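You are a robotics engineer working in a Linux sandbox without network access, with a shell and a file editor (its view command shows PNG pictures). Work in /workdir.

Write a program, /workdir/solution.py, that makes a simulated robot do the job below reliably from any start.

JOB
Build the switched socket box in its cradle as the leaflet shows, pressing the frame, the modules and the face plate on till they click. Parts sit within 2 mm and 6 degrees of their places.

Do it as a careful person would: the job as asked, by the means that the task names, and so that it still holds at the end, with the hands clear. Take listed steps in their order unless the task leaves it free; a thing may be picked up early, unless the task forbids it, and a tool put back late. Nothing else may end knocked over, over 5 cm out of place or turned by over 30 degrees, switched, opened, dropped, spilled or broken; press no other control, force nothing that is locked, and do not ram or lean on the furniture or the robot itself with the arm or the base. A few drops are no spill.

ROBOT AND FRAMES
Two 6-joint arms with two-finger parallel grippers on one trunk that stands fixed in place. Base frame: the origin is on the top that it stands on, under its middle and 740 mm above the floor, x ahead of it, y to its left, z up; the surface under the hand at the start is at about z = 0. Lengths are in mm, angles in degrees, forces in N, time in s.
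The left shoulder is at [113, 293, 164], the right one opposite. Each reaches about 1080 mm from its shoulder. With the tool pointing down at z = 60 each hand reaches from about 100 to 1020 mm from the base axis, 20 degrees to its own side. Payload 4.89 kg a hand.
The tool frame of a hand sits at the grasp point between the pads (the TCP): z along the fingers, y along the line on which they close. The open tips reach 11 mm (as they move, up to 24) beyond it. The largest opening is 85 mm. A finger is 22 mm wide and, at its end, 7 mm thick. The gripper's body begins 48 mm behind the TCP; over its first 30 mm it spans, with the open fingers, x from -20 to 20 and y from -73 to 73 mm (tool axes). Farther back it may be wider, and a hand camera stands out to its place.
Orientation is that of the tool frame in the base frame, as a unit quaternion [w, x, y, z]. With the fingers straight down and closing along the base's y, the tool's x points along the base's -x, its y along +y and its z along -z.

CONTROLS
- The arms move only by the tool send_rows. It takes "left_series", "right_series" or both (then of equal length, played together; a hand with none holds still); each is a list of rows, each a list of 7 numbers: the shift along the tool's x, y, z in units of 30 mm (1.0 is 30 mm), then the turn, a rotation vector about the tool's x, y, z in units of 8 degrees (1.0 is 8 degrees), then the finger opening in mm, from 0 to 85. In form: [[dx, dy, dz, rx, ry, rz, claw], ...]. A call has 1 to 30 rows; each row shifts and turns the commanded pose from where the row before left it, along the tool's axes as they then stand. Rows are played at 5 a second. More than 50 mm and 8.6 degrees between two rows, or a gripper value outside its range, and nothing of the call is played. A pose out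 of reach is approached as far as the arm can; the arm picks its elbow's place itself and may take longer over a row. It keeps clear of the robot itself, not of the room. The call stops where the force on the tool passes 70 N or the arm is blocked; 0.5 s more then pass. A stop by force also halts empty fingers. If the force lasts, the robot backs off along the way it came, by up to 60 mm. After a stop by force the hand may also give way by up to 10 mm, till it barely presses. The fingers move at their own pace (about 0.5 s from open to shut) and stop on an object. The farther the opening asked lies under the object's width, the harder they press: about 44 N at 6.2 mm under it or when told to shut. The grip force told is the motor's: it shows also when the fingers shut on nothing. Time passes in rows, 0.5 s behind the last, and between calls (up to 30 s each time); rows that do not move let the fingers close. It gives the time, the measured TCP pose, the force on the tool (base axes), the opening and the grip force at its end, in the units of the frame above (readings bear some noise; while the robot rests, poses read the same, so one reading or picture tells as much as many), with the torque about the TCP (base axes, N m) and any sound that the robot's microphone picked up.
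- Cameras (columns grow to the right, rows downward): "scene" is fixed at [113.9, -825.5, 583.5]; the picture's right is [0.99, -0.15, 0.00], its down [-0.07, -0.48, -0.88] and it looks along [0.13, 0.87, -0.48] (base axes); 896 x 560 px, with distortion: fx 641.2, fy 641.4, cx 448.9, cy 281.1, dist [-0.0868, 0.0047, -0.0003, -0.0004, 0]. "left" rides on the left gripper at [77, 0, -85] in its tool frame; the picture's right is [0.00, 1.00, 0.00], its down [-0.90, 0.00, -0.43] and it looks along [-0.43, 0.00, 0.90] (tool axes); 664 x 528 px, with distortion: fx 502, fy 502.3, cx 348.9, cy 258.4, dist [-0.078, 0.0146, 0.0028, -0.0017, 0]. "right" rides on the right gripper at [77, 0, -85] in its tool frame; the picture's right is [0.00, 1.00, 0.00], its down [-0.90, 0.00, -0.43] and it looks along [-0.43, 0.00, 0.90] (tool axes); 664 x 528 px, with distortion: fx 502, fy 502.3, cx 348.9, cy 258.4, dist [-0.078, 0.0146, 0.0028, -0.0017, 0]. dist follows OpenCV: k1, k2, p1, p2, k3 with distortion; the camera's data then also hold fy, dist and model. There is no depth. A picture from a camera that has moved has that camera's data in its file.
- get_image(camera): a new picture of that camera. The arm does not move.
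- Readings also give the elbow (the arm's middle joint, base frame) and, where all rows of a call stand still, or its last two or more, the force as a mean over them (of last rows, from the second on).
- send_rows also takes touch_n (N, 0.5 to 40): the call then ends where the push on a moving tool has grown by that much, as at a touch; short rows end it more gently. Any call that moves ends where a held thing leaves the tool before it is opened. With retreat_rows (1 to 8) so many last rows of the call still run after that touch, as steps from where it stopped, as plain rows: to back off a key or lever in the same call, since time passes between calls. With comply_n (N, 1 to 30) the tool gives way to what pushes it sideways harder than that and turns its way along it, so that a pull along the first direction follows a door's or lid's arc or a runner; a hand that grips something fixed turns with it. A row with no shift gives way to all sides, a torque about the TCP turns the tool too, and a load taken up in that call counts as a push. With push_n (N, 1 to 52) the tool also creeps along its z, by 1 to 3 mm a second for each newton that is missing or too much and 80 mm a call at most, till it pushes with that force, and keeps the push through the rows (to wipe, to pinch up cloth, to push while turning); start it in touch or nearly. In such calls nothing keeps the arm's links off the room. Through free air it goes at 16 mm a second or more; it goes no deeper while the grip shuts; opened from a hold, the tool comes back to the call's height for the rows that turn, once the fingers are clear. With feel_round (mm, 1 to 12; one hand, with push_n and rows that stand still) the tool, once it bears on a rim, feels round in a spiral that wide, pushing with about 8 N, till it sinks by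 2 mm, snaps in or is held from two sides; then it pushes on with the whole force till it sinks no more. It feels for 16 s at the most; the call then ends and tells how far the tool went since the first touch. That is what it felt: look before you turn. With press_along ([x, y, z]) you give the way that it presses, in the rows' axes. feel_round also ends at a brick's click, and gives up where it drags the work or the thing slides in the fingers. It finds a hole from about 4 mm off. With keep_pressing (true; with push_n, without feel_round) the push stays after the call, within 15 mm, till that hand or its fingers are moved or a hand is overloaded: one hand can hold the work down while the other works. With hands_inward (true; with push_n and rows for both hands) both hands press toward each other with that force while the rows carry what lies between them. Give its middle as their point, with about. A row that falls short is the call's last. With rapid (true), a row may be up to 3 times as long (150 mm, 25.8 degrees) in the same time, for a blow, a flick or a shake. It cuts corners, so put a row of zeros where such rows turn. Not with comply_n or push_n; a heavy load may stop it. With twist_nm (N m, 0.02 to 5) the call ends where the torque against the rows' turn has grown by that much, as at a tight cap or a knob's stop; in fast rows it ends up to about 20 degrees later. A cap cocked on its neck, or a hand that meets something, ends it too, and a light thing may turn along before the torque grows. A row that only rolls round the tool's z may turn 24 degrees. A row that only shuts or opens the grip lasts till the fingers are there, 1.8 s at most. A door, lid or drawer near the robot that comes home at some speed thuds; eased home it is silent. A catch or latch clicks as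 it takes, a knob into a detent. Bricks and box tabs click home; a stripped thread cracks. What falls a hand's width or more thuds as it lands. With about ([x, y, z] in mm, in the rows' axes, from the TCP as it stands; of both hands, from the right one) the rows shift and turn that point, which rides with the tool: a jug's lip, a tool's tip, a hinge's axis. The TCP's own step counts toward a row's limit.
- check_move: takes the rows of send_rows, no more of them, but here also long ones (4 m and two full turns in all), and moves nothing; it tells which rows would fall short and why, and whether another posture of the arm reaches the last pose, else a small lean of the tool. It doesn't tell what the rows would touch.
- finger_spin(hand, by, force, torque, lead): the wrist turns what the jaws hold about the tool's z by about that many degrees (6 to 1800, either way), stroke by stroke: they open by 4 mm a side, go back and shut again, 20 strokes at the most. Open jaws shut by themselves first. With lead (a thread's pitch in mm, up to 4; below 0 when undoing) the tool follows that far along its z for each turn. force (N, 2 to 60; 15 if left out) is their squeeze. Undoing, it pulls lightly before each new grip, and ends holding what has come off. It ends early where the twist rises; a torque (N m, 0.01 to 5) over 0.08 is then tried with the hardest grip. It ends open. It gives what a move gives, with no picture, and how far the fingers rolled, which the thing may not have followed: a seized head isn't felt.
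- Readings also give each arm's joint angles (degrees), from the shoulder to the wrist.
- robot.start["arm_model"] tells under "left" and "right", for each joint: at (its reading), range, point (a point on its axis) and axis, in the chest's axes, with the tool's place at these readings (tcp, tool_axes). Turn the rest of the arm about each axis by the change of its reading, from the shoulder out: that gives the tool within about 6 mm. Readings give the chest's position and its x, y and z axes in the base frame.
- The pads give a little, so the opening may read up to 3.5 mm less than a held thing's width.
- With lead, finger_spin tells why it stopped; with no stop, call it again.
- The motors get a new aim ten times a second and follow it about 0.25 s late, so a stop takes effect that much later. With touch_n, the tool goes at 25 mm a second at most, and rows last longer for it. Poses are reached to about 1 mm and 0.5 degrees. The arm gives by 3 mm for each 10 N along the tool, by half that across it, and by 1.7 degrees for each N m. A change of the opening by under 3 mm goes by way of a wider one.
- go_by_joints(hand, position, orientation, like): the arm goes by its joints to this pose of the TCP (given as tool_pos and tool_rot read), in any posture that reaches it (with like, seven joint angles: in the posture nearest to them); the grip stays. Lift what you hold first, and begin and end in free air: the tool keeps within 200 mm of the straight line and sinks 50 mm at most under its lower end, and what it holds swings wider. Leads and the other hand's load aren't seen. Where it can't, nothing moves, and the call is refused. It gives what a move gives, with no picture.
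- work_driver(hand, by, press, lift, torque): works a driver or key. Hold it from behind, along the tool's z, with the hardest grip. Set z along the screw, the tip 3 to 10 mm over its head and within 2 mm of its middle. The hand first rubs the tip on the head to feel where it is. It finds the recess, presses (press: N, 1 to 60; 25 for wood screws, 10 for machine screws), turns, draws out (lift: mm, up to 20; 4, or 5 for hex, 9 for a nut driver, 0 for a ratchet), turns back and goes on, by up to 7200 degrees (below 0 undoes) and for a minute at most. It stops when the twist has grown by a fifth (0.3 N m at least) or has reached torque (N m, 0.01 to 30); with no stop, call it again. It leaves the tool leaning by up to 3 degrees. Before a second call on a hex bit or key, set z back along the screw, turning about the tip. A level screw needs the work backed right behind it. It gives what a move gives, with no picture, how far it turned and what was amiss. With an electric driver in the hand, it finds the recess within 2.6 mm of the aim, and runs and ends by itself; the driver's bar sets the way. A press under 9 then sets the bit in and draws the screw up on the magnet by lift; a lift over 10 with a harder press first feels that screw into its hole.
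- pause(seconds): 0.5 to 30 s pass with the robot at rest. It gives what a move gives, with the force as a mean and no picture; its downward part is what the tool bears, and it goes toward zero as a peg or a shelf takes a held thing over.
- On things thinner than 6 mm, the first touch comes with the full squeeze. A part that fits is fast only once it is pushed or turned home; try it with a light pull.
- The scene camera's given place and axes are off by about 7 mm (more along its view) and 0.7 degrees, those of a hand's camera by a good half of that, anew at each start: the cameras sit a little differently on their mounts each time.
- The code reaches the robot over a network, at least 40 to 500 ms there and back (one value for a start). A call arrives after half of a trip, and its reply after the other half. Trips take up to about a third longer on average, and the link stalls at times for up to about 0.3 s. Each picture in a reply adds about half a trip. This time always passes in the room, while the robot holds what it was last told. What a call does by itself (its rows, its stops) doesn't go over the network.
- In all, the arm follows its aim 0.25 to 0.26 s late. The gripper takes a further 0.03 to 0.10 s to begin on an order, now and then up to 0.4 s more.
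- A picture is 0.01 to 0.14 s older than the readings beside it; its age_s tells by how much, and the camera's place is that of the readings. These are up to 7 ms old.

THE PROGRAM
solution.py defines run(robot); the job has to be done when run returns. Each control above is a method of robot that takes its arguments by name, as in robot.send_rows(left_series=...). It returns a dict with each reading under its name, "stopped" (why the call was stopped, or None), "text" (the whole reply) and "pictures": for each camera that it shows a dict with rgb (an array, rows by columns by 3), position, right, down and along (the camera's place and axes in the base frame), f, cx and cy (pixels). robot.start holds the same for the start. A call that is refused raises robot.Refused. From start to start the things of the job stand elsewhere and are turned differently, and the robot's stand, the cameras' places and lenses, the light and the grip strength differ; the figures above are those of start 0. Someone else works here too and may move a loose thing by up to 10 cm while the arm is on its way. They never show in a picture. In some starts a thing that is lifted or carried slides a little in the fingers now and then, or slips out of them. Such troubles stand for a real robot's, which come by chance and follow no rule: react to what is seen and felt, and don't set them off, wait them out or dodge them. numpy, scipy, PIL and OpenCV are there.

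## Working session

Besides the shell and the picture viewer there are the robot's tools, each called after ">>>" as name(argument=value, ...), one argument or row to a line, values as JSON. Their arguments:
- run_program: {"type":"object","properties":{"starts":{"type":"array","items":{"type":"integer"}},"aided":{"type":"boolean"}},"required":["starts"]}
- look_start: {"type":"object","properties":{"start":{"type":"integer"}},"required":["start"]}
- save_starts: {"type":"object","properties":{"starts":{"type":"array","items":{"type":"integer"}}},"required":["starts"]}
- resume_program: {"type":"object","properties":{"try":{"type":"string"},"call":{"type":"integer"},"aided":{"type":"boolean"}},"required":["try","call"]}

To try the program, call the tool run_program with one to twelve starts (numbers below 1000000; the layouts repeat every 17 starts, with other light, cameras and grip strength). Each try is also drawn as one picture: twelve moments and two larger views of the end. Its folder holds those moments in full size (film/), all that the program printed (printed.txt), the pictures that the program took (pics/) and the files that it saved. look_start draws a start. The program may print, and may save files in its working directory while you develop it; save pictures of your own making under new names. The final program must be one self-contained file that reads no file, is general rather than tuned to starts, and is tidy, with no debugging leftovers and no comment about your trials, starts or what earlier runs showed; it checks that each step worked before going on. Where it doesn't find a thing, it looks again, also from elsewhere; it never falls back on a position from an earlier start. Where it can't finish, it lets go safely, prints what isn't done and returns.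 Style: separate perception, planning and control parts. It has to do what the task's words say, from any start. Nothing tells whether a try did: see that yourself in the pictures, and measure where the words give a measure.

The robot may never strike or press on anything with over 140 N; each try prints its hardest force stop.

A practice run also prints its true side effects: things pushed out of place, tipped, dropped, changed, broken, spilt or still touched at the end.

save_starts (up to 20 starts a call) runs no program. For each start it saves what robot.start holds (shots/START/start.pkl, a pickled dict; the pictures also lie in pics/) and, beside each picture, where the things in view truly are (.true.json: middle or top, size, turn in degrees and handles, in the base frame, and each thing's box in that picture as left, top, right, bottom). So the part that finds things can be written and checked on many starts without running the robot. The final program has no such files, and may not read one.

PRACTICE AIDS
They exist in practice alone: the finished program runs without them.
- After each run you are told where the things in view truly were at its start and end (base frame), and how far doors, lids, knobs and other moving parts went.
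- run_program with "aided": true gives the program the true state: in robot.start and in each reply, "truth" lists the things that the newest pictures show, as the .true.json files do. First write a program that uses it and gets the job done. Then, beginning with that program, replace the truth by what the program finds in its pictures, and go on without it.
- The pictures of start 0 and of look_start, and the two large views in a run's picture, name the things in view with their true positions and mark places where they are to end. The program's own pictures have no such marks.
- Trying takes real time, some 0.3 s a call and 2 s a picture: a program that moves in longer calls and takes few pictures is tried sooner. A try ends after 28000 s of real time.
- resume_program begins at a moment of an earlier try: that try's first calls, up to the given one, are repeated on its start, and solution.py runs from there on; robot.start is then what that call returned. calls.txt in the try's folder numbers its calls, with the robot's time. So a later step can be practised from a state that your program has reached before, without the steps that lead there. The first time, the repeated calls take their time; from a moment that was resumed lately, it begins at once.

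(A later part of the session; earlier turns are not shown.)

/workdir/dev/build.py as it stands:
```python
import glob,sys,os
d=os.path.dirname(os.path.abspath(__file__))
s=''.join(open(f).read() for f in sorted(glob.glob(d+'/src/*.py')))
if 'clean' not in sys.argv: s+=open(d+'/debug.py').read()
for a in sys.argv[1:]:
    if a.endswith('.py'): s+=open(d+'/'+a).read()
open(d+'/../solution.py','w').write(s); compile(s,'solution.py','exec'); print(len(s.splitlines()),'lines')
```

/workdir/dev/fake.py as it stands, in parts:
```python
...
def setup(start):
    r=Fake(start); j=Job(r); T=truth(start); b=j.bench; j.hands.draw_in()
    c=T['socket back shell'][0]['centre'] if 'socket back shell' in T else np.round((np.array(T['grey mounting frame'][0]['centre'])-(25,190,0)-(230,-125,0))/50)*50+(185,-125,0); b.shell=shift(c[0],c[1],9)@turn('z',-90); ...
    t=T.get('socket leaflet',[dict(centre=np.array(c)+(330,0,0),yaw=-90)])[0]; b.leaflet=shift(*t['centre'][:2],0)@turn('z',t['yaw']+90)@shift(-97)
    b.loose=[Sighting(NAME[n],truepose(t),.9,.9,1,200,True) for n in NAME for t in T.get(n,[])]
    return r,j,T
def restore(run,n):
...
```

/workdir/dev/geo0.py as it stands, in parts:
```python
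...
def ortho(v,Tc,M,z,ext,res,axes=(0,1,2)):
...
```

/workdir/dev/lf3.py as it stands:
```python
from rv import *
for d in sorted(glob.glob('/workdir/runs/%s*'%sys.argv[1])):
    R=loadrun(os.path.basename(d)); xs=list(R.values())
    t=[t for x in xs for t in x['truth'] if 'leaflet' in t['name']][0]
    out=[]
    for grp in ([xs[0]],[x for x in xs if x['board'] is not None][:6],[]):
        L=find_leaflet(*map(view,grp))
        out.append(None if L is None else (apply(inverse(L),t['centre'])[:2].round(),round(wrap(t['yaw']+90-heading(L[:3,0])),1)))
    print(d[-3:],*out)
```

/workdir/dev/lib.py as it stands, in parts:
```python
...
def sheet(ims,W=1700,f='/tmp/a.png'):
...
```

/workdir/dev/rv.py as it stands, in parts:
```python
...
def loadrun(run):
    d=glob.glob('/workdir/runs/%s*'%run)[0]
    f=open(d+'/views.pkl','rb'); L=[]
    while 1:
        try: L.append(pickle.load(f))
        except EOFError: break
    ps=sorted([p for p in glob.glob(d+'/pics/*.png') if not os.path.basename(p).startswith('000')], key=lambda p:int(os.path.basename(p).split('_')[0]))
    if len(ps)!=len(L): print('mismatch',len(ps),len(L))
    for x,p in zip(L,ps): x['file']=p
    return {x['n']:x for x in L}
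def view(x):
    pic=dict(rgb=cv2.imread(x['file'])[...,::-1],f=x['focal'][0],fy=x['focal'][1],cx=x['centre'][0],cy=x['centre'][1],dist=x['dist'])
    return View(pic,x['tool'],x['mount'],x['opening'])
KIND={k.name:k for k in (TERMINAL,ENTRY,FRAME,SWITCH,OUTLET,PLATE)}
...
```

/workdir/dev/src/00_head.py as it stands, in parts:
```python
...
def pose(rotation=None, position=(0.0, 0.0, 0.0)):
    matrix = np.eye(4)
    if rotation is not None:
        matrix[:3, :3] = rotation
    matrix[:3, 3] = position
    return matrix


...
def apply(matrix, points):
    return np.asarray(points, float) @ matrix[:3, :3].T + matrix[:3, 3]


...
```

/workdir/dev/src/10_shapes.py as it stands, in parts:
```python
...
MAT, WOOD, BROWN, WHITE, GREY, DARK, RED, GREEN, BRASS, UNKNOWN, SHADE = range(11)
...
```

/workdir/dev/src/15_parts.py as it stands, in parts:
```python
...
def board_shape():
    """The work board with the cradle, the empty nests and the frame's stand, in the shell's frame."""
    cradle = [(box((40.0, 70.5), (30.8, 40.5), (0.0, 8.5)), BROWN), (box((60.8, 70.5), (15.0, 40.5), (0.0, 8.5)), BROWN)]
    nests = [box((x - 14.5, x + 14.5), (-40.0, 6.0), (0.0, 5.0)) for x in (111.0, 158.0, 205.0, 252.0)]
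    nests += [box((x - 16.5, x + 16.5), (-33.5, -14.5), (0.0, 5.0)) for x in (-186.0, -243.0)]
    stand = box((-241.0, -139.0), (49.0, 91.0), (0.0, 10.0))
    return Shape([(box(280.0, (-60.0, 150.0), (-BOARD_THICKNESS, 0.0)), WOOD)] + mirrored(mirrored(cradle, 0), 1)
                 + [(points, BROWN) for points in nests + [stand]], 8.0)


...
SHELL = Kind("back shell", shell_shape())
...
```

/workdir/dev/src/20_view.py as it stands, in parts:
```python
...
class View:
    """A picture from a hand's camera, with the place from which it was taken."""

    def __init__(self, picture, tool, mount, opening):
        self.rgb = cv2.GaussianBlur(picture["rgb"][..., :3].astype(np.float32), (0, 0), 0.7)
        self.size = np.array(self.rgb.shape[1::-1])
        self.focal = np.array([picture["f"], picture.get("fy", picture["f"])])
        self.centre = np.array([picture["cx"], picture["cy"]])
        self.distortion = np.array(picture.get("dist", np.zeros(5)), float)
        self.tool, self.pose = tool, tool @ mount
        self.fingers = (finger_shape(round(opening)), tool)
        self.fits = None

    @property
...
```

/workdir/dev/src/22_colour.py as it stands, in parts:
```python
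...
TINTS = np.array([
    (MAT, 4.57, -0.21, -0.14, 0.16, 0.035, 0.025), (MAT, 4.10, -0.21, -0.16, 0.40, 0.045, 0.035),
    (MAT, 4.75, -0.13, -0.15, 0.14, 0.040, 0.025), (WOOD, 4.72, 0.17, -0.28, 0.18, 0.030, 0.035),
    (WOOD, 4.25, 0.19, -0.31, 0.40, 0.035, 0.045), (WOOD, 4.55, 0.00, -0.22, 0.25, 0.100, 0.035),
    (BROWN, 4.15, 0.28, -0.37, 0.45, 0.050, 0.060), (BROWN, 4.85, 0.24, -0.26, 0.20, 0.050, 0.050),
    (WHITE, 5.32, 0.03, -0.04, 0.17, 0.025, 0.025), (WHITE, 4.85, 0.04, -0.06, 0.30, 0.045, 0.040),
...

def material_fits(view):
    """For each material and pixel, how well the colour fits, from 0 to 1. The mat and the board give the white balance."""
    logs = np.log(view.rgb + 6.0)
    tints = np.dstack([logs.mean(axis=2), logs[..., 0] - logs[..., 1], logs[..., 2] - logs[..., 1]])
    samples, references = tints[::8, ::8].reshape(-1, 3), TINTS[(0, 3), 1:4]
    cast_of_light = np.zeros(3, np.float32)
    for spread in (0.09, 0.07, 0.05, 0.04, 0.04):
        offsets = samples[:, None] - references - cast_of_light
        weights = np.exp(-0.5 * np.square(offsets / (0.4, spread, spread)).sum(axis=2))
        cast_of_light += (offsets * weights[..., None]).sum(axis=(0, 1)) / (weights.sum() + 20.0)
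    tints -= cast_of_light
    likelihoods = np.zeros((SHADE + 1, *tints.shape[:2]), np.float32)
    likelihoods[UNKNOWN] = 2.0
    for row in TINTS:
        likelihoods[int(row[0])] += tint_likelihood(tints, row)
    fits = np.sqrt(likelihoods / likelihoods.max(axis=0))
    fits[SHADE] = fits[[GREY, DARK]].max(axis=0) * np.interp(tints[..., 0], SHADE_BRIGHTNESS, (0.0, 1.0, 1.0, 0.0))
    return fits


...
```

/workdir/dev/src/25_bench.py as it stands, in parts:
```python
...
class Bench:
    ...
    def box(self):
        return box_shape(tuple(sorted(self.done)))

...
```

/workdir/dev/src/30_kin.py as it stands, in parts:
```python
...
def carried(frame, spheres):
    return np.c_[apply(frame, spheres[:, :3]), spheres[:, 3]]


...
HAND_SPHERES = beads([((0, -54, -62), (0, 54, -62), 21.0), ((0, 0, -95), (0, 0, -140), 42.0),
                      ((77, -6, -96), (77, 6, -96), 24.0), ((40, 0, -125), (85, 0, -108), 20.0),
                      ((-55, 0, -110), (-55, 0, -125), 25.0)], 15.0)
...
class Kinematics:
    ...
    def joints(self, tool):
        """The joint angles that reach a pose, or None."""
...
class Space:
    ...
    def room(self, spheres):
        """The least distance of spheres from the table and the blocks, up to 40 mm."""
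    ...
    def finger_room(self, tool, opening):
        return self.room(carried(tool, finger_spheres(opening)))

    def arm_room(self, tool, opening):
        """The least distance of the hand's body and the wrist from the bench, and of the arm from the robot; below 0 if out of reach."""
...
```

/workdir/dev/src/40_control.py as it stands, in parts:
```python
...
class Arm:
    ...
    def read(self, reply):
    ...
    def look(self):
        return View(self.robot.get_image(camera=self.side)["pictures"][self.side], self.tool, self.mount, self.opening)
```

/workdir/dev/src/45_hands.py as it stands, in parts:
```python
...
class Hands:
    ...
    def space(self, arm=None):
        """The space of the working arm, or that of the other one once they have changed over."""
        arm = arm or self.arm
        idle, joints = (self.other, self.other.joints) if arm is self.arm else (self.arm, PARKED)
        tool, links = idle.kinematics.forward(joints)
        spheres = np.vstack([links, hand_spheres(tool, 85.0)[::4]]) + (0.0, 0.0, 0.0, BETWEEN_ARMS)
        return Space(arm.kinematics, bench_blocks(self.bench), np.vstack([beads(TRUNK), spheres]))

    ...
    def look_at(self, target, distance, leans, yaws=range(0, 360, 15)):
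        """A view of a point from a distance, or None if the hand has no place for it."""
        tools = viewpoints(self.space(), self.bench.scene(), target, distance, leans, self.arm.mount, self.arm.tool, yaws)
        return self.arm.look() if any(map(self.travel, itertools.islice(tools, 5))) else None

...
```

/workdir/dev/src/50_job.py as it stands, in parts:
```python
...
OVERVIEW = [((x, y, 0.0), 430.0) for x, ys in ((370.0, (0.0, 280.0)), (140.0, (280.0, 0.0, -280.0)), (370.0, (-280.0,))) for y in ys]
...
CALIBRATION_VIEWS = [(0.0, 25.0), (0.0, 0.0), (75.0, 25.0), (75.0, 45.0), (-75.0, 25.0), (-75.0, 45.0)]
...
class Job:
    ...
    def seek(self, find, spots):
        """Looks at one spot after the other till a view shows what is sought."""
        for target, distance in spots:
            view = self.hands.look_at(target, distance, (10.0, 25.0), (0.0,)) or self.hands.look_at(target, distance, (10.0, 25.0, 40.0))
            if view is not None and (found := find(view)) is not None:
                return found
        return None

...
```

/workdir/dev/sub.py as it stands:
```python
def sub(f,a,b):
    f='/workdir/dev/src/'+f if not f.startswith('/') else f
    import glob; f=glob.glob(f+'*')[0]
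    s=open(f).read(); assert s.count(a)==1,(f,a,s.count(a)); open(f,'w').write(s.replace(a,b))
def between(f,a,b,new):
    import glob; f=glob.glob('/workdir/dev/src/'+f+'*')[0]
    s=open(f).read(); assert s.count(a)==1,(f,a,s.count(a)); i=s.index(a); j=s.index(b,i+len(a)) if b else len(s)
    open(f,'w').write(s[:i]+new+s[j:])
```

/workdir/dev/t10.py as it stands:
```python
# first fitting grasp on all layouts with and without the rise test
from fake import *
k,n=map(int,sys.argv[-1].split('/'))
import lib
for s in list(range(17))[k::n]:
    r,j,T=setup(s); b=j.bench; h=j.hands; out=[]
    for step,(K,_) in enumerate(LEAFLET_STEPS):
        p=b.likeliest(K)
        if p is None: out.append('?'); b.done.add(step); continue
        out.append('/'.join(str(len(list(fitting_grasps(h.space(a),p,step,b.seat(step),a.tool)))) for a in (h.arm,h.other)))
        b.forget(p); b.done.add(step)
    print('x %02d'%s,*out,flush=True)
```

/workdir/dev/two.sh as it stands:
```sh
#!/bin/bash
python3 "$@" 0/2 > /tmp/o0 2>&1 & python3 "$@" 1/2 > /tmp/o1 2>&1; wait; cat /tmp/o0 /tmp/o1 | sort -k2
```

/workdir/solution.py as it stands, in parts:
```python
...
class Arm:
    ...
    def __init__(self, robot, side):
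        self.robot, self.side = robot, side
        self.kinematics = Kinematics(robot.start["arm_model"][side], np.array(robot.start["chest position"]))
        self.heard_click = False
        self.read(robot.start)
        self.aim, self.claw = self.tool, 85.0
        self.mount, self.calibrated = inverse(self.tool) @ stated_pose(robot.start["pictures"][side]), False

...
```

View /tmp/a.png

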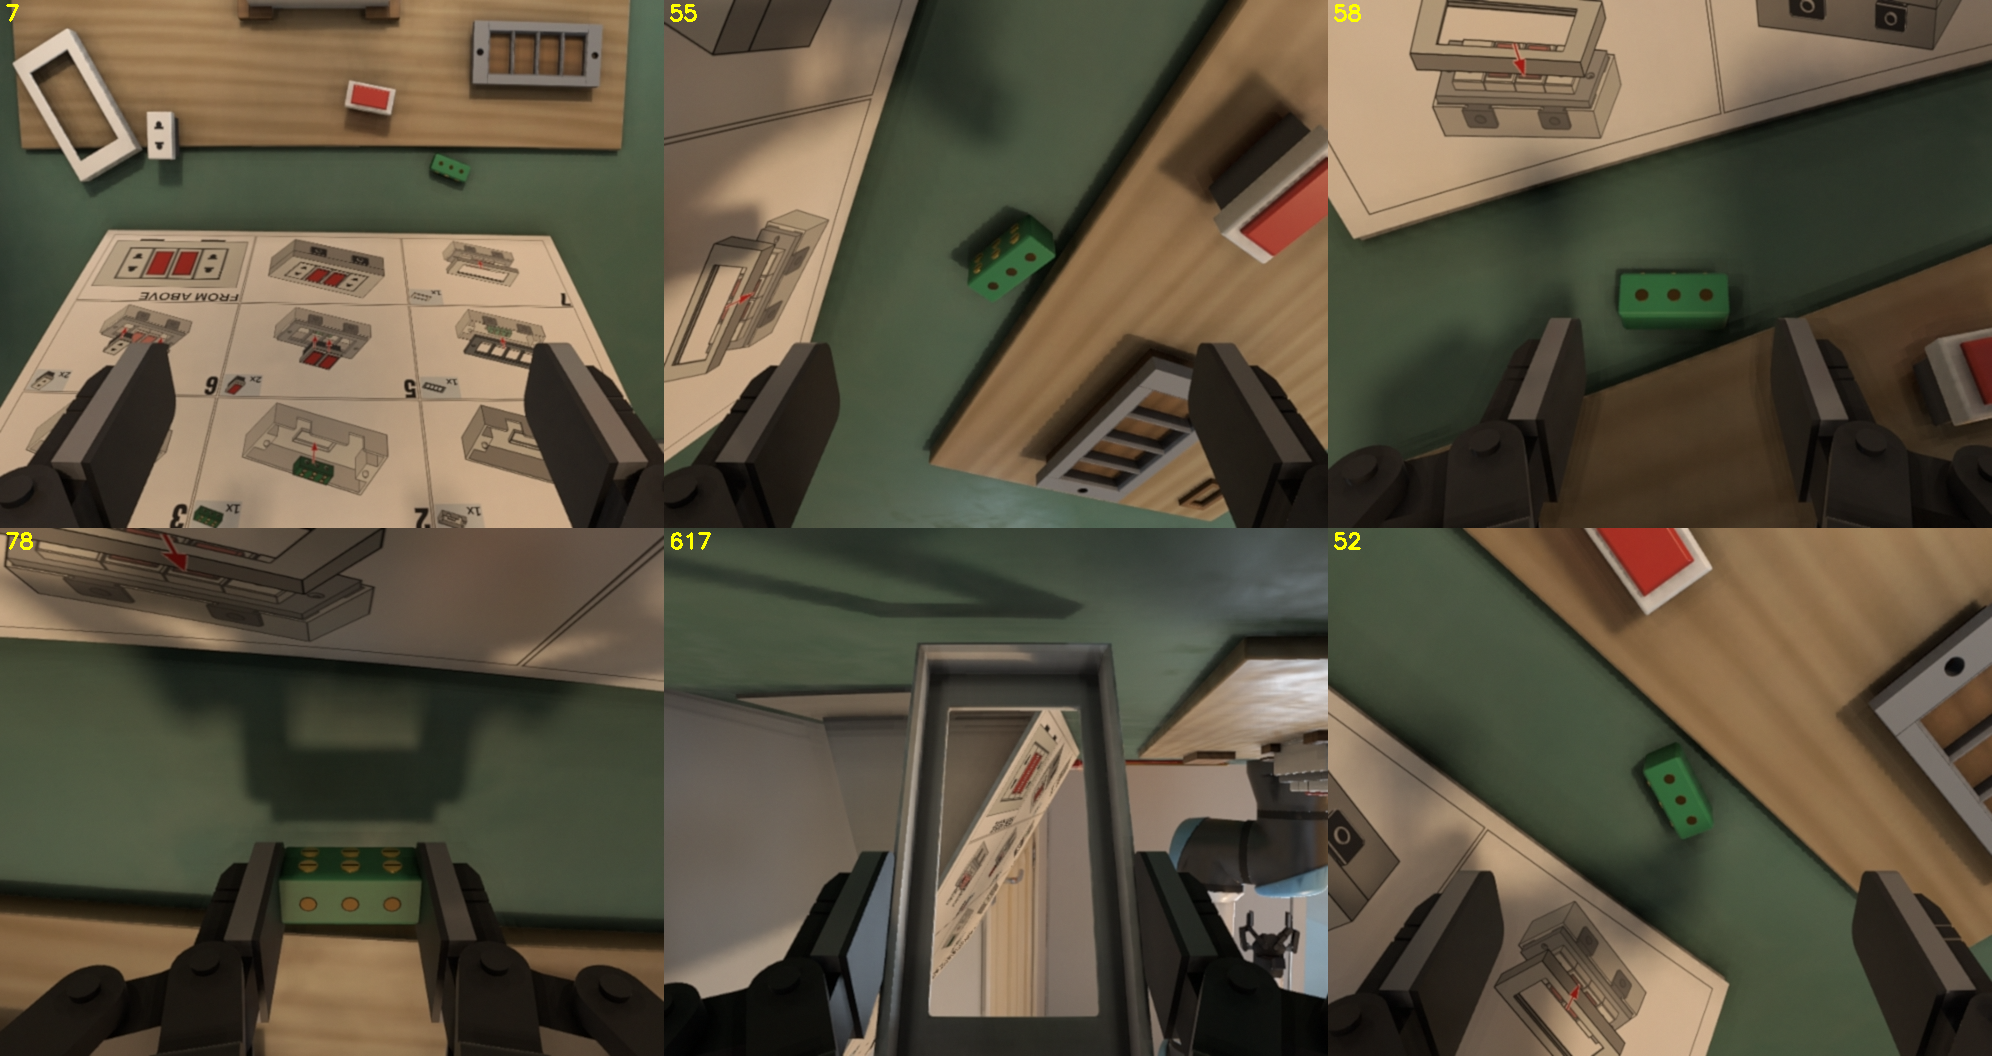

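```bash
cd /workdir/dev; python3 - <<'EOF'
from sub import *
between('22','def material_fits(view):','    likelihoods = np.zeros((SHADE','''def colour_cast(tints, start, spreads):
    """By how much the tints of the mat and the board are off, sought from a start within narrowing spreads."""
    found = np.array(start, np.float32)
    for spread in spreads:
        offsets = tints[::8, ::8].reshape(-1, 1, 3) - TINTS[(0, 3), 1:4] - found
        weights = np.exp(-0.5 * np.square(offsets / (0.4, spread, spread)).sum(axis=2))
        found += (offsets * weights[..., None]).sum(axis=(0, 1)) / (weights.sum() + 20.0)
    return found


def material_fits(view):
    """For each material and pixel, how well the colour fits, from 0 to 1. The white balance keeps near the camera's usual one."""
    logs = np.log(view.rgb + 6.0)
    tints = np.dstack([logs.mean(axis=2), logs[..., 0] - logs[..., 1], logs[..., 2] - logs[..., 1]])
    view.colour_casts.append(colour_cast(tints, np.zeros(3), (0.09, 0.07, 0.05, 0.04, 0.04)))
    tints -= colour_cast(tints, np.median(view.colour_casts, axis=0), (0.04, 0.04, 0.04))
''')
sub('20','''    """A picture from a hand's camera, with the place from which it was taken."""

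    def __init__(self, picture, tool, mount, opening):''','''    """A picture from a hand's camera, with the place from which it was taken and the list of that camera's colour casts."""

    def __init__(self, picture, tool, mount, opening, colour_casts):''')
sub('20','        self.fits = None\n','        self.colour_casts, self.fits = colour_casts, None\n')
sub('40','self.tool, self.mount, self.opening)','self.tool, self.mount, self.opening, self.colour_casts)')
sub('40','        self.heard_click = False\n','        self.heard_click, self.colour_casts = False, []\n')
s=open('rv.py').read()
s=s.replace("return View(pic,x['tool'],x['mount'],x['opening'])","return View(pic,x['tool'],x['mount'],x['opening'],casts(x) if warm else [])").replace("def view(x):","""_C={}
def casts(x):
    key=(os.path.dirname(x['file']),x['side'])
    if key not in _C:
        _C[key]=[]
        for y in [y for y in x['all'] if y['side']==x['side']][:9]:
            v=view(y,False); material_fits(v); _C[key]+=v.colour_casts
    return _C[key]
def view(x,warm=True):""").replace("for x,p in zip(L,ps): x['file']=p","for x,p in zip(L,ps): x['file']=p; x['all']=L")
open('rv.py','w').write(s)
EOF
python3 lf3.py 029; python3 - <<'EOF'
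from fake import *
R=loadrun('029_start401')
for n in (7,52,55,58,78,617):
    v=view(R[n]); logs=np.log(v.rgb+6); t=np.dstack([logs.mean(axis=2), logs[..., 0] - logs[..., 1], logs[..., 2] - logs[..., 1]])
    print(n,colour_cast(t,np.zeros(3),(0.09,0.07,0.05,0.04,0.04)),colour_cast(t,np.median(v.colour_casts,0),(.04,.04,.04)))
for s in (0,13,14,10):
    r,j,T=setup(s); b=j.bench; b.leaflet=None; target=apply(b.shell,SHELL.shape.middle)
    print(s,target,[j.hands.look_at(target,205.,(l,),(y,y-15,y+15)) is not None for y,l in CALIBRATION_VIEWS]); o=[]; j.seek(o.append,OVERVIEW); print(len(o))
EOF
time ./two.sh ev8.py 029 all > /tmp/ev8.txt; grep -c ok /tmp/ev8.txt; grep -v "^ok" /tmp/ev8.txt
```

```text
401 (array([99., 10.]), np.float64(-1.0)) (array([96.,  1.]), np.float64(0.5)) None
403 (array([92.,  7.]), np.float64(-1.0)) (array([95., -2.]), np.float64(-1.0)) None
404 (array([93.,  6.]), np.float64(-0.5)) (array([93.,  3.]), np.float64(-0.5)) None
405 (array([95., 18.]), np.float64(-1.0)) (array([94., -4.]), np.float64(0.5)) None
406 (array([99., 39.]), np.float64(-0.5)) (array([95.,  1.]), np.float64(-0.5)) None
408 (array([ 94., -11.]), np.float64(-0.5)) (array([95., -2.]), np.float64(-0.5)) None
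7 [0.07 0.02 0.01] [-0.1   0.06 -0.08]
52 [-0.17  0.08 -0.1 ] [-0.16  0.08 -0.1 ]
55 [-0.12  0.08 -0.09] [-0.14  0.08 -0.09]
58 [ 0.26 -0.02  0.07] [-0.62  0.08 -0.1 ]
78 [-0.27  0.01  0.06] [-0.21  0.09 -0.1 ]
617 [-0.08  0.05  0.03] [-0.31  0.09 -0.07]
0 [285.    75.    27.25] [True, False, True, True, True, True]
6
13 [285.   -75.    27.25] [True, False, True, True, True, True]
6
14 [285.   -25.    27.25] [True, False, True, True, True, True]
6
10 [185.   -25.    27.25] [True, True, True, True, True, True]
6
175
BAD 401 [623, 626] None face plate t0 c0.75 e0.86 s1.0 
BAD 403 [216, 219] None frame t0 c0.79 e0.66 s1.0 
BAD 404 [177, 180] None frame t180 c0.80 e0.79 s1.0 
BAD 404 [446, 449] None face plate t180 c0.77 e0.68 s1.0 
BAD 404 [597, 600] None face plate t180 c0.74 e0.70 s1.0 
BAD 404 [622, 626] None face plate t20 c0.73 e0.41 s1.0 
BAD 405 [521, 524] None face plate t0 c0.87 e0.85 s1.0 
BAD 405 [577, 580] None face plate t1 c0.88 e0.90 s1.0 
BAD 406 [527, 530] ('ce plate', 50) face plate t36 c0.26 e0.49 s1.0 [-0.8  0.6 -0.7]
BAD 406 [541, 544] ('ce plate', 50) face plate t168 c0.49 e0.47 s0.5 [ -6.8  -0.1 -16.7]
BAD 406 [616, 619] None face plate t131 c0.78 e0.42 s0.8 
BAD 408 [595, 598] None face plate t0 c0.83 e0.87 s1.0 
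BAD 408 [650, 653] None face plate t0 c0.81 e0.85 s1.0 
real	2m55.928s
user	5m39.057s
sys	0m2.881s
```

```bash
cd /workdir/dev; ./L 029_start403 415 586 | grep -v "shell V\|lined"; echo; ./L 029_start401 520 545;  echo; ./L 029_start404 556 600
```

```text
 418 648 ! row 7 (right) [] [234.1, -88.4, 82.9] [-0.5, -0.7, -1.6] 40.0
 419 652 ! row 13 (right) ['heard: snap'] [235.1, -87.7, 71.7] [0.3, -0.3, 1.2] 40.0
 419 652 let_go 8.0
 421 655 inserted True
 421 655 fetch 6
 421 655 inspect <outlet [225. 19. 23.] t0 c0.69 e0.91 s1.0>
 427 660 examined [V424 V427] <outlet [225. 19. 23.] t1 c0.82 e0.84 s1.0 I>h37.9 T[ 0. -0.1 0.4] yaw-142 tilt0
 427 660 pick <outlet [225. 19. 23.] t1 c0.82 e0.84 s1.0 I> G(w40 g47 a0 [ 2. -0. 43.])
 430 665 part V430 True [<outlet [225. 19. 23.] t1 c0.74 e0.89 s1.0>] h38.0 T[0.1 0.1 0.5] yaw-142 tilt0
 434 672 SETBACK Setback('the outlet has slipped out of the fingers')
 437 675 sought None
 437 675 secure 6
 443 681 state 6 [V440 V443] ASTRAY <outlet [235. -43. 42.] t1 c-0.51 e0.20 s0.9> <outlet [233. -43. 57.] t2 c-0.44 e0.23 s1.0> [ 1.6 -1.9 12.2 0.2 4.1 0.4] TRUE red switch mo
 443 681 SETBACK Setback('the outlet is not in its place')
 443 681 fetch 6
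 443 681 inspect <outlet [224. 19. 23.] t0 c0.90 e0.84 s1.0>
 449 688 examined [V446 V449] <outlet [224. 19. 23.] t0 c0.82 e0.84 s1.0 I>h37.9 T[-0. -0.1 0.2] yaw-142 tilt0
 449 688 pick <outlet [224. 19. 23.] t0 c0.82 e0.84 s1.0 I> G(w40 g47 a0 [ 3. -0. 43.])
 453 698 part V453 True [<outlet [224. 19. 23.] t1 c0.89 e0.95 s1.0>] h38.1 T[-0.2 -0.3 0.3] yaw-142 tilt0
 459 706 hold V459 q0.87/0.87 in tool [-3.2 -0.1 29.1] pitch0.8 h-141.6 T[-0.5 -0.6 0.6] yaw-142 tilt0
 459 706 picked True right 39.9
 459 706 insert 6
 463 718 hold V463 q0.67/0.67 in tool [-3.2 -0.1 29.1] pitch0.8 h-89.9 T[-0.1 -0.5 0.8] yaw-90 tilt2
 465 720 hold V465 q0.63/0.63 in tool [-3.2 -0.2 29.1] pitch0.8 h-90.3 T[ 0.5 -0.8 0.6] yaw-91 tilt2
 467 724 ! row 9 (right) [] [235.2, -40.0, 79.7] [-0.2, 1.1, -1.5] 39.9
 468 727 ! row 11 (right) ['heard: snap'] [235.2, -39.5, 71.3] [0.1, 0.8, 1.9] 39.9
 468 727 let_go 8.0
 470 730 inserted True
 470 730 fetch 7
 470 730 inspect <outlet [420. -64. 10.] t83 c0.66 e0.57 s0.9>
 476 735 examined [V473 V476] <outlet [419. -64. 10.] t83 c0.69 e0.56 s1.0 I>h-154.2 T[0.4 0.6 0.5] yaw25 tilt84
 476 735 pick <outlet [419. -64. 10.] t83 c0.69 e0.56 s1.0 I> G(w34 g48 a0 [16. 0. 6.] rest[1. 0. 0.])
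 479 742 part V479 True [<outlet [420. -64. 11.] t83 c0.70 e0.51 s1.0>] h-154.0 T[0.6 0.7 0.9] yaw25 tilt84
 486 750 hold V486 q0.15/0.53 in tool [-8.9 -0. 14.8] pitch-77.6 h-154.1 T[-0.3 -0.2 1.3] yaw27 tilt84
 486 750 picked True right 34.0
 486 750 lay_down P[13.6 0. 8.4] z[-1. 0. 0.1] h0.0
 490 756 hold V490 q0.42/0.66 in tool [-10.6 0. 17. ] pitch-81.7 h-140.6 T[ 1.4 1.5 -1. ] yaw38 tilt90
 491 759 ! row 11 (right) [] [313.8, -65.9, 36.1] [0.5, 0.0, 1.0] 34.0
 491 759 let_go 16.0 45.0
 493 762 inspect <outlet [320. -60. 19.] t83 c0.50 e0.50 s1.0>
 499 768 examined [V496 V499] <outlet [318. -62. 19.] t83 c0.63 e0.55 s1.0 I>h-138.2 T[0.5 0.1 0.4] yaw40 tilt84
 499 768 pick <outlet [318. -62. 19.] t83 c0.63 e0.55 s1.0 I> G(w40 g54 a0 [14. 0. 29.] rest[0. 0. 1.])
 502 775 part V502 True [<outlet [319. -62. 19.] t83 c0.61 e0.47 s1.0>] h-138.4 T[0.9 0.4 0.2] yaw40 tilt84
 507 782 hold V507 q0.61/0.62 in tool [ 0. -0.3 21.6] pitch-41.3 h-137.7 T[ 0.7 0.3 -0.3] yaw42 tilt84
 507 782 picked True right 40.0
 507 782 lay_down P[ 0. 0. -0.2] h0.0
 509 789 ! row 29 (right) the held thing left the tool; the commanded pose is now th [] [327.7, -46.6, 88.4] [0.0, -0.1, -0.2] 28.0
 509 789 SETBACK Setback('the outlet has slipped out of the fingers')
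 512 794 sought None
 512 794 secure 7
 518 801 state 7 [V515 V518] ASTRAY <outlet [ 235. -105. 43.] t2 c-0.48 e0.26 s0.9> <outlet [ 235. -106. 44.] t7 c-0.45 e0.27 s0.9> [-2.8 -0.7 1.4 -2. -0.3 -0.9] TRUE red swit
 518 801 SETBACK Setback('the outlet is not in its place')
 518 801 fetch 7
 518 801 inspect <outlet [318. 37. 19.] t83 c0.63 e0.55 s1.0>
 524 810 examined [V521 V524] <outlet [318. 36. 19.] t84 c0.67 e0.57 s1.0 I>h-136.9 T[0.7 0.4 0.4] yaw45 tilt84
 524 810 pick <outlet [318. 36. 19.] t84 c0.67 e0.57 s1.0 I> G(w40 g47 a0 [17. 0. 29.] rest[0. 0. 1.])
 527 818 part V527 True [<outlet [318. 36. 19.] t85 c0.67 e0.50 s1.0>] h-137.3 T[0.7 0.2 0.2] yaw45 tilt84
 529 821 ! row 7 (right) [] [330.4, 49.9, 42.1] [0.3, 0.1, -0.1] 47.1
 529 821 SETBACK Setback('the fingers met something at the outlet')
 530 823 fetch 7
 530 823 inspect <outlet [318. 36. 19.] t85 c0.67 e0.57 s1.0>
 536 830 examined [V533 V536] <outlet [318. 36. 19.] t83 c0.68 e0.60 s1.0 I>h-133.3 T[0.6 0.3 0.4] yaw46 tilt84
 536 830 pick <outlet [318. 36. 19.] t83 c0.68 e0.60 s1.0 I> G(w40 g47 a0 [17. 0. 25.] rest[0. 0. 1.])
 540 838 part V540 True [<outlet [318. 37. 19.] t83 c0.70 e0.65 s1.0>] h-133.0 T[1. 0.6 0.5] yaw46 tilt84
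 541 840 ! row 6 (right) [] [326.1, 44.5, 42.5] [-0.4, -0.5, 0.6] 47.0
 541 840 SETBACK Setback('the fingers met something at the outlet')
 542 842 fetch 7
 542 842 inspect <outlet [318. 37. 19.] t83 c0.68 e0.60 s1.0>
 548 848 examined [V545 V548] <outlet [317. 36. 20.] t83 c0.69 e0.59 s1.0 I>h-133.5 T[0.3 0.2 0.7] yaw46 tilt84
 548 848 pick <outlet [317. 36. 20.] t83 c0.69 e0.59 s1.0 I> G(w40 g54 a0 [19. 0. 35.] rest[0. 0. 1.])
 551 855 part V551 True [<outlet [318. 36. 20.] t84 c0.69 e0.52 s1.0>] h-135.5 T[0.5 0.3 0.6] yaw46 tilt84
 556 862 hold V556 q0.35/0.67 in tool [-2.1 -0.3 31.1] pitch-41.9 h-134.2 T[ 0.6 0.6 -1. ] yaw45 tilt84
 556 862 picked True right 40.1
 556 862 lay_down P[ 0. 0. -0.2] h0.0
 560 870 hold V560 q0.64/0.63 in tool [-2.1 -0.2 31.1] pitch-41.9 h59.7 T[-1. -1.1 0.1] yaw-120 tilt1
 561 874 ! row 12 (right) [] [332.5, -41.7, 44.8] [-0.2, 0.8, 0.9] 40.1
 561 874 let_go 16.0 45.0
 563 877 inspect <outlet [320. -60. 22.] t0 c0.50 e0.50 s1.0>
 569 883 examined [V566 V569] <outlet [322. -60. 23.] t0 c0.91 e0.85 s1.0 I>h59.4 T[-0.1 -0.2 0.1] yaw-121 tilt0
 569 883 pick <outlet [322. -60. 23.] t0 c0.91 e0.85 s1.0 I> G(w40 g54 a0 [-2. 0. 43.])
 572 887 part V572 True [<outlet [322. -60. 23.] t1 c0.94 e0.85 s1.0>] h59.5 T[-0.2 -0.3 0.1] yaw-121 tilt0
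 578 895 hold V578 q0.81/0.82 in tool [ 2.3 -0.1 29.2] pitch0.0 h-120.5 T[-0.6 -0.7 1. ] yaw-120 tilt1
 578 895 picked True right 40.0
 578 895 insert 7
 581 898 hold V581 q0.69/0.70 in tool [ 2.3 -0.1 29.3] pitch0.0 h-90.1 T[-0.7 -0.5 0.9] yaw-90 tilt1
 583 900 hold V583 q0.78/0.79 in tool [ 2.3 -0.1 29.3] pitch0.0 h-90.1 T[-0.6 -0.4 0.4] yaw-90 tilt1
 585 905 ! row 10 (right) [] [235.4, -110.4, 77.0] [0.1, 0.2, -0.2] 40.0
 586 908 ! row 9 (right) ['heard: snap'] [235.3, -110.1, 71.7] [1.1, 0.7, 1.3] 40.0
 586 908 let_go 8.0

 523 738 examined [V520 V523] <face plate [217. -19. 43.] t49 c0.25 e0.83 s1.0 I>h101.9 T[ 0.2 0.3 -0. ] yaw102 tilt50
 523 738 pick <face plate [217. -19. 43.] t49 c0.25 e0.83 s1.0 I> G(w15 g29 a0 [-52. 9. 28.] rest[0. 0. 1.])
 526 749 part V526 False [<face plate [215. -20. 43.] t49 c0.09 e0.37 s0.7>] h101.9 T[ 0.2 0.3 -0. ] yaw102 tilt50
 526 749 SETBACK Setback('the face plate no longer lies where it was seen')
 527 750 fetch 8
 527 750 inspect <face plate [217. -19. 43.] t49 c0.25 e0.83 s1.0>
 533 756 examined [V530 V533] <face plate [217. -19. 43.] t50 c0.40 e0.82 s1.0 I>h102.0 T[0.4 0.2 0.3] yaw102 tilt50
 533 756 pick <face plate [217. -19. 43.] t50 c0.40 e0.82 s1.0 I> G(w15 g29 a0 [-52. 10. 28.] rest[0. 0. 1.])
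 536 765 part V536 True [<face plate [218. -19. 44.] t49 c0.18 e0.73 s0.7>] h102.5 T[ 0.9 -0. 0.5] yaw102 tilt50
 540 771 hold V540 q0.70/0.75 in tool [ 0.3 -52.4 22. ] pitch24.3 h102.2 T[1.1 0.4 1.4] yaw102 tilt50
 540 771 picked True right 15.6
 540 771 lay_down P[0. 0. 0.] h0.0
 544 784 hold V544 q0.12/0.93 in tool [ 1. -52.3 27.8] pitch25.3 h179.6 T[ 0.5 -0.4 1.1] yaw180 tilt2
 545 786 ! row 7 (right) [] [313.6, 351.9, 35.0] [-0.1, -0.5, -0.6] 15.6
 545 786 let_go 16.0 45.0

 556 994 shell V556 q0.67 P[285.4 -75.5 9.1] h-90.2
 556 994 state 8 [V553 V556] ASTRAY <face plate [284. -74. 36.] t1 c-0.51 e0.49 s0.7> <face plate [284. -74. 36.] t1 c-0.51 e0.49 s0.7> [ -1.5 -1.6 -10.6 0.9 -0.1 0.2] TRUE gr
 556 994 SETBACK Setback('the face plate is not in its place')
 556 994 fetch 8
 556 994 inspect <face plate [173. -71. 8.] t180 c0.79 e0.99 s1.0>
 562 1003 examined [V559 V562] <face plate [174. -71. 7.] t180 c0.67 e0.75 s1.0 I>h90.3 T[-0.1 0.7 -1.4] yaw90 tilt180
 562 1003 pick <face plate [174. -71. 7.] t180 c0.67 e0.75 s1.0 I> G(w60 g74 a0 [-22. 0. -6.] rest[-1. 0. 0.])
 566 1012 part V566 False [<face plate [174. -71. 7.] t180 c-0.99 e0.01 s1.0>] h90.3 TRUE black entry!! err[-83.1 -23.3 -23.4] yaw90 tilt0
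 566 1012 SETBACK Setback('the face plate no longer lies where it was seen')
 567 1014 fetch 8
 567 1014 inspect <face plate [174. -71. 7.] t180 c0.67 e0.75 s1.0>
 573 1022 examined [V570 V573]
 573 1022 inspect <face plate [104. -8. 8.] t180 c0.56 e0.71 s1.0>
 579 1030 examined [V576 V579] <face plate [104. -8. 8.] t180 c0.64 e0.60 s1.0 I>h82.0 T[1.1 0.5 0.2] yaw82 tilt180
 579 1030 pick <face plate [104. -8. 8.] t180 c0.64 e0.60 s1.0 I> G(w2 g16 a0 [ 59. 6. -12.] rest[ 0. 0. -1.])
 584 1046 part V584 True [] h82.0 T[1.1 0.5 0.2] yaw82 tilt180
 588 1053 hold V588 q0.75/0.78 in tool [ 7.7 -58.5 19.8] pitch-0.3 h81.6 T[-0.9 0.4 0.9] yaw82 tilt180
 588 1053 picked True left 2.5
 588 1053 lay_down P[ 0. 0. 15.] z[ 0. -0. -1.] h0.0
 591 1057 hold V591 q0.80/0.81 in tool [ 7.8 -58.5 19.9] pitch-0.1 h40.1 T[-0.1 0.3 0.8] yaw40 tilt179
 592 1061 ! row 10 (left) [] [160.3, -88.8, 28.1] [-0.2, -0.7, 0.3] 2.5
 592 1061 let_go 16.0 45.0
 594 1065 inspect <face plate [ 110. -120. 8.] t180 c0.50 e0.50 s1.0>
 600 1072 examined [V597 V600] <face plate [ 111. -121. 7.] t180 c0.74 e0.70 s1.0 I>h40.0 
 600 1072 pick <face plate [ 111. -121. 7.] t180 c0.74 e0.70 s1.0 I> G(w60 g74 a0 [-32. 0. -5.] rest[-1. 0. 0.])
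```

```bash
cd /workdir/dev; python3 rv.py 029_start403 527 540 551 536; grep -E "^(52[6-9]|539|54[01]) " ../runs/029_start403/settle.txt; python3 - <<'EOF'
from fake import *
for n,p in ((527,[330.4, 49.9, 42.1]),(540,[326.1, 44.5, 42.5])):
    r,j,R=restore('029_start403',n); h=j.hands; t=pose(h.arm.tool[:3,:3],p); j.bench.loose=[]; sp=h.space()
    print(h.arm.tool[:3,3],t[:3,2],t[:3,0],sp.arm_room(t,47),sp.finger_room(t,47),sp.room(carried(t,HAND_SPHERES)), h.arm.kinematics.joints(t))
EOF
```

```text
526 (3.0,) -0.59 -0.61 0.74 0.19 0.01 -0.13
526 (2.0,) -0.59 -0.61 0.74 0.19 0.01 -0.13
528 (1.2,) 0.19 -0.57 0.57 0.06 -0.96 -0.00 | -0.16 -0.01 -0.30 -0.20 0.13 0.14
529 (0.7,) -0.16 -0.01 -26.30 -0.20 0.13 0.14 | -1.21 0.43 -6.84 -0.29 0.09 0.10
539 (2.0,) -2.21 -0.55 0.30 -0.27 0.24 0.14 | 0.50 -0.66 0.10 0.13 0.23 -0.27
540 (1.2,) 0.90 -0.34 0.47 0.36 0.19 -0.48
541 (0.7,) 0.90 -0.34 -25.53 0.36 0.19 -0.48 | 0.78 -0.15 -4.95 0.25 -0.04 0.18
[339.2  57.5  56.7] [-0.46 -0.48 -0.75] [-0.53 -0.53  0.67] 40.0 0.7721424993198345 40.0 [45.77 40.22 80.36 78.79 90.01  0.44]
[334.4  52.6  59.5] [-0.4  -0.41 -0.82] [-0.57 -0.59  0.57] 40.0 2.6279973128066647 40.0 [45.73 35.24 87.65 88.06 90.08 -0.39]
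```

View /tmp/a.png

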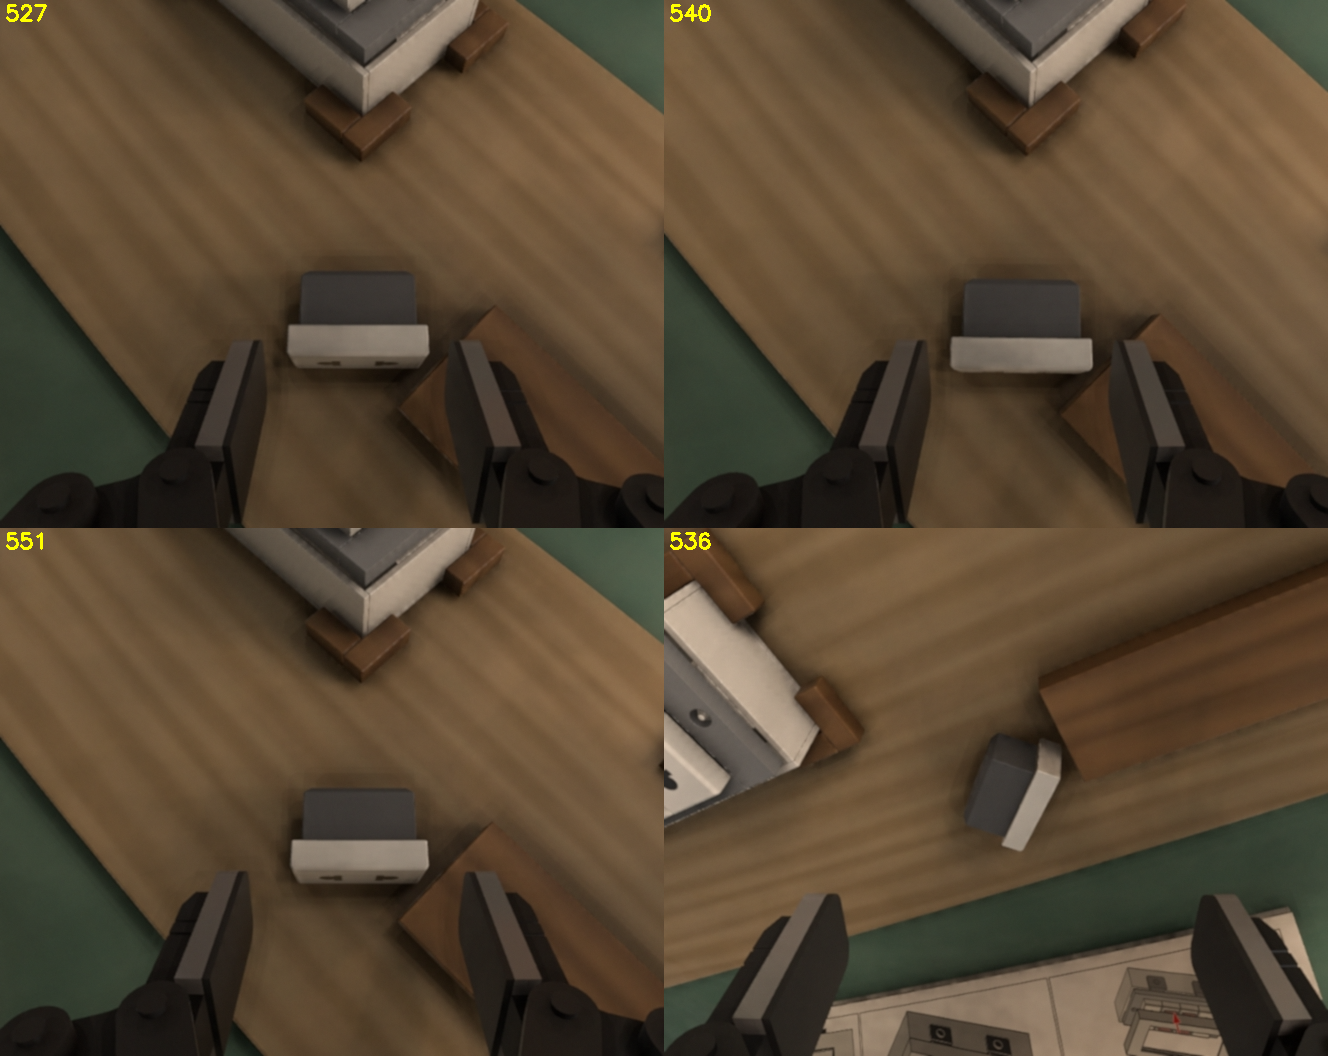

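```bash
cd /workdir/dev; python3 - <<'EOF'
from rv import *
R=loadrun('029_start403'); ims=[]
for n in (527,536,533,521):
    x=R[n]; v=view(x); im=ortho(v,x['board'],10.0,(-250,-120,35,105),6)
    f=lambda X,Y:(int((X+250)*6),int((105-Y)*6)); cv2.rectangle(im,f(-241,49),f(-139,91),(0,255,255),1); ims.append(im)
sheet(ims)
EOF
```

```text
(no output)
```

View /tmp/a.png

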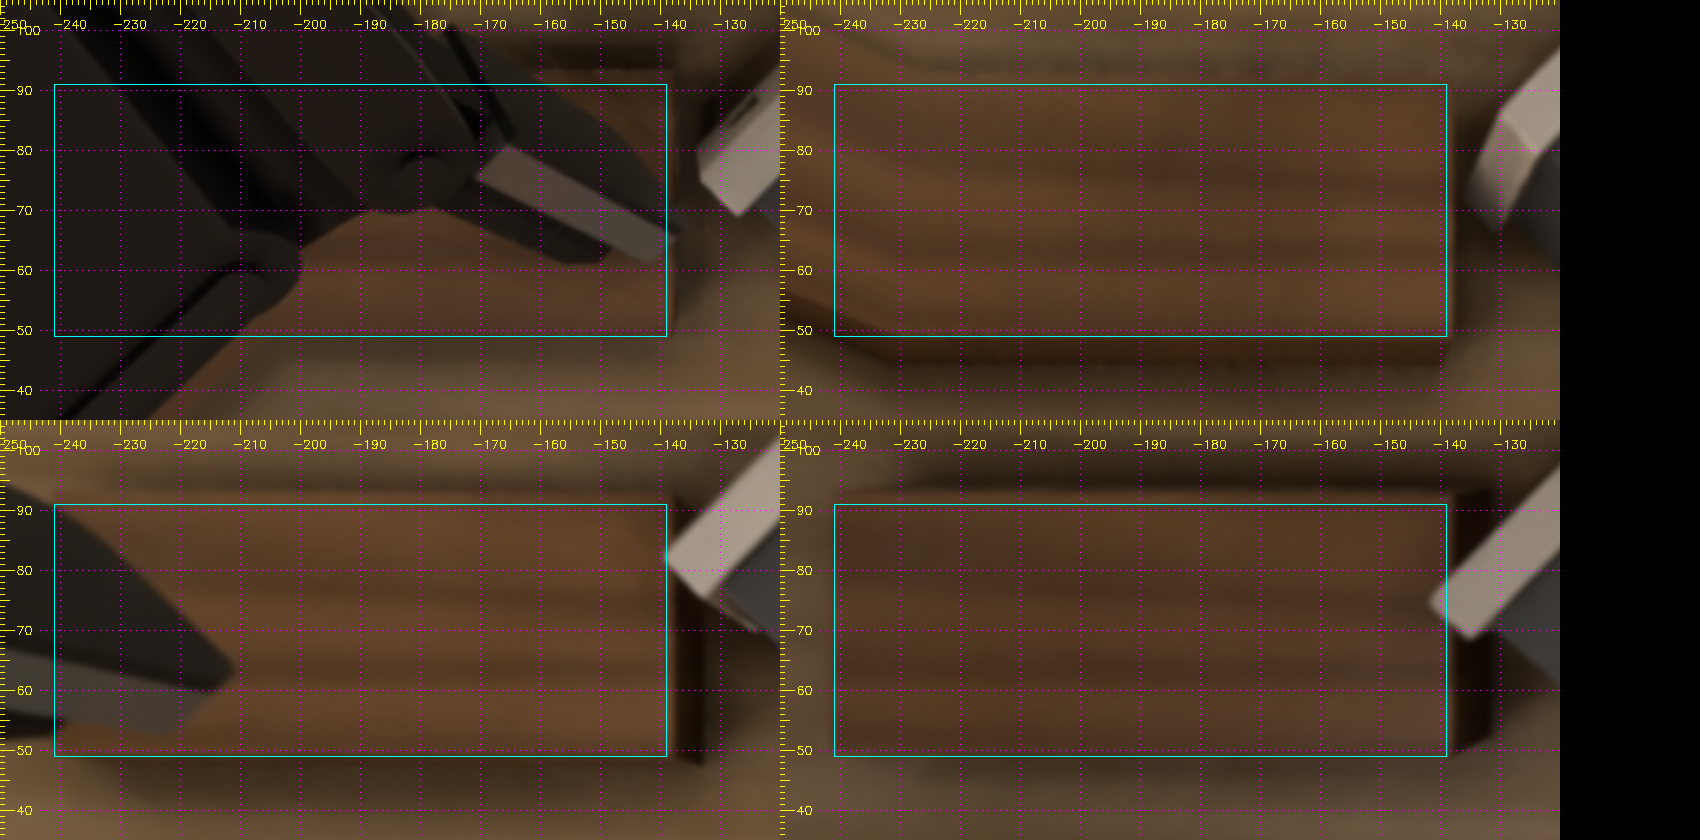

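```bash
cd /workdir/dev; python3 - <<'EOF'
from sub import *
sub('15','box((-241.0, -139.0), (49.0, 91.0), (0.0, 10.0))','box((-243.0, -137.0), (46.5, 93.5), (0.0, 10.0))')
EOF
./two.sh t10.py | md5sum; ./two.sh t10.py | head -20; python3 build.py xflat.py; df -h /workdir | tail -1
```

```text
da1b4b36b23176658832bbfa655b14d3  -
x 00 12/0 18/36 30/30 36/36 12/12 12/6 12/12 12/12 10/36
x 01 18/0 16/32 ? 36/36 12/12 0/2 12/12 12/12 36/36
x 02 36/36 32/36 30/24 36/36 0/0 12/12 0/6 6/12 36/36
x 03 36/36 36/36 36/36 36/36 12/12 0/0 12/12 ? 36/36
x 04 12/36 18/12 36/18 36/36 12/12 12/12 10/10 12/12 36/36
x 05 36/36 36/36 36/24 36/36 12/12 12/12 6/12 10/10 0/16
x 06 12/12 36/36 36/36 36/36 6/6 ? 12/12 0/6 12/4
x 07 28/28 30/4 36/12 36/36 12/12 12/12 12/12 10/10 36/18
x 08 28/28 36/24 36/36 36/36 12/11 8/10 12/12 12/12 36/36
x 09 0/0 36/36 36/24 36/36 8/12 0/0 12/6 0/12 36/36
x 10 13/13 28/12 ? 36/32 12/12 12/12 2/4 12/12 24/36
x 11 0/0 36/36 ? 36/36 12/12 4/12 12/12 ? 36/36
x 12 ? 36/36 12/12 36/36 0/12 12/10 8/8 6/10 4/34
x 13 36/36 36/12 30/30 36/36 4/2 ? 12/6 ? 36/36
x 14 36/36 36/0 6/0 36/36 6/12 12/12 0/0 12/12 36/36
x 15 0/0 36/18 ? 36/36 8/12 12/12 12/12 0/0 36/36
x 16 0/18 36/18 28/36 36/36 12/12 12/12 12/12 6/12 0/0
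2448 lines
/dev/vda        252G  2.8G   79G   4% /
```

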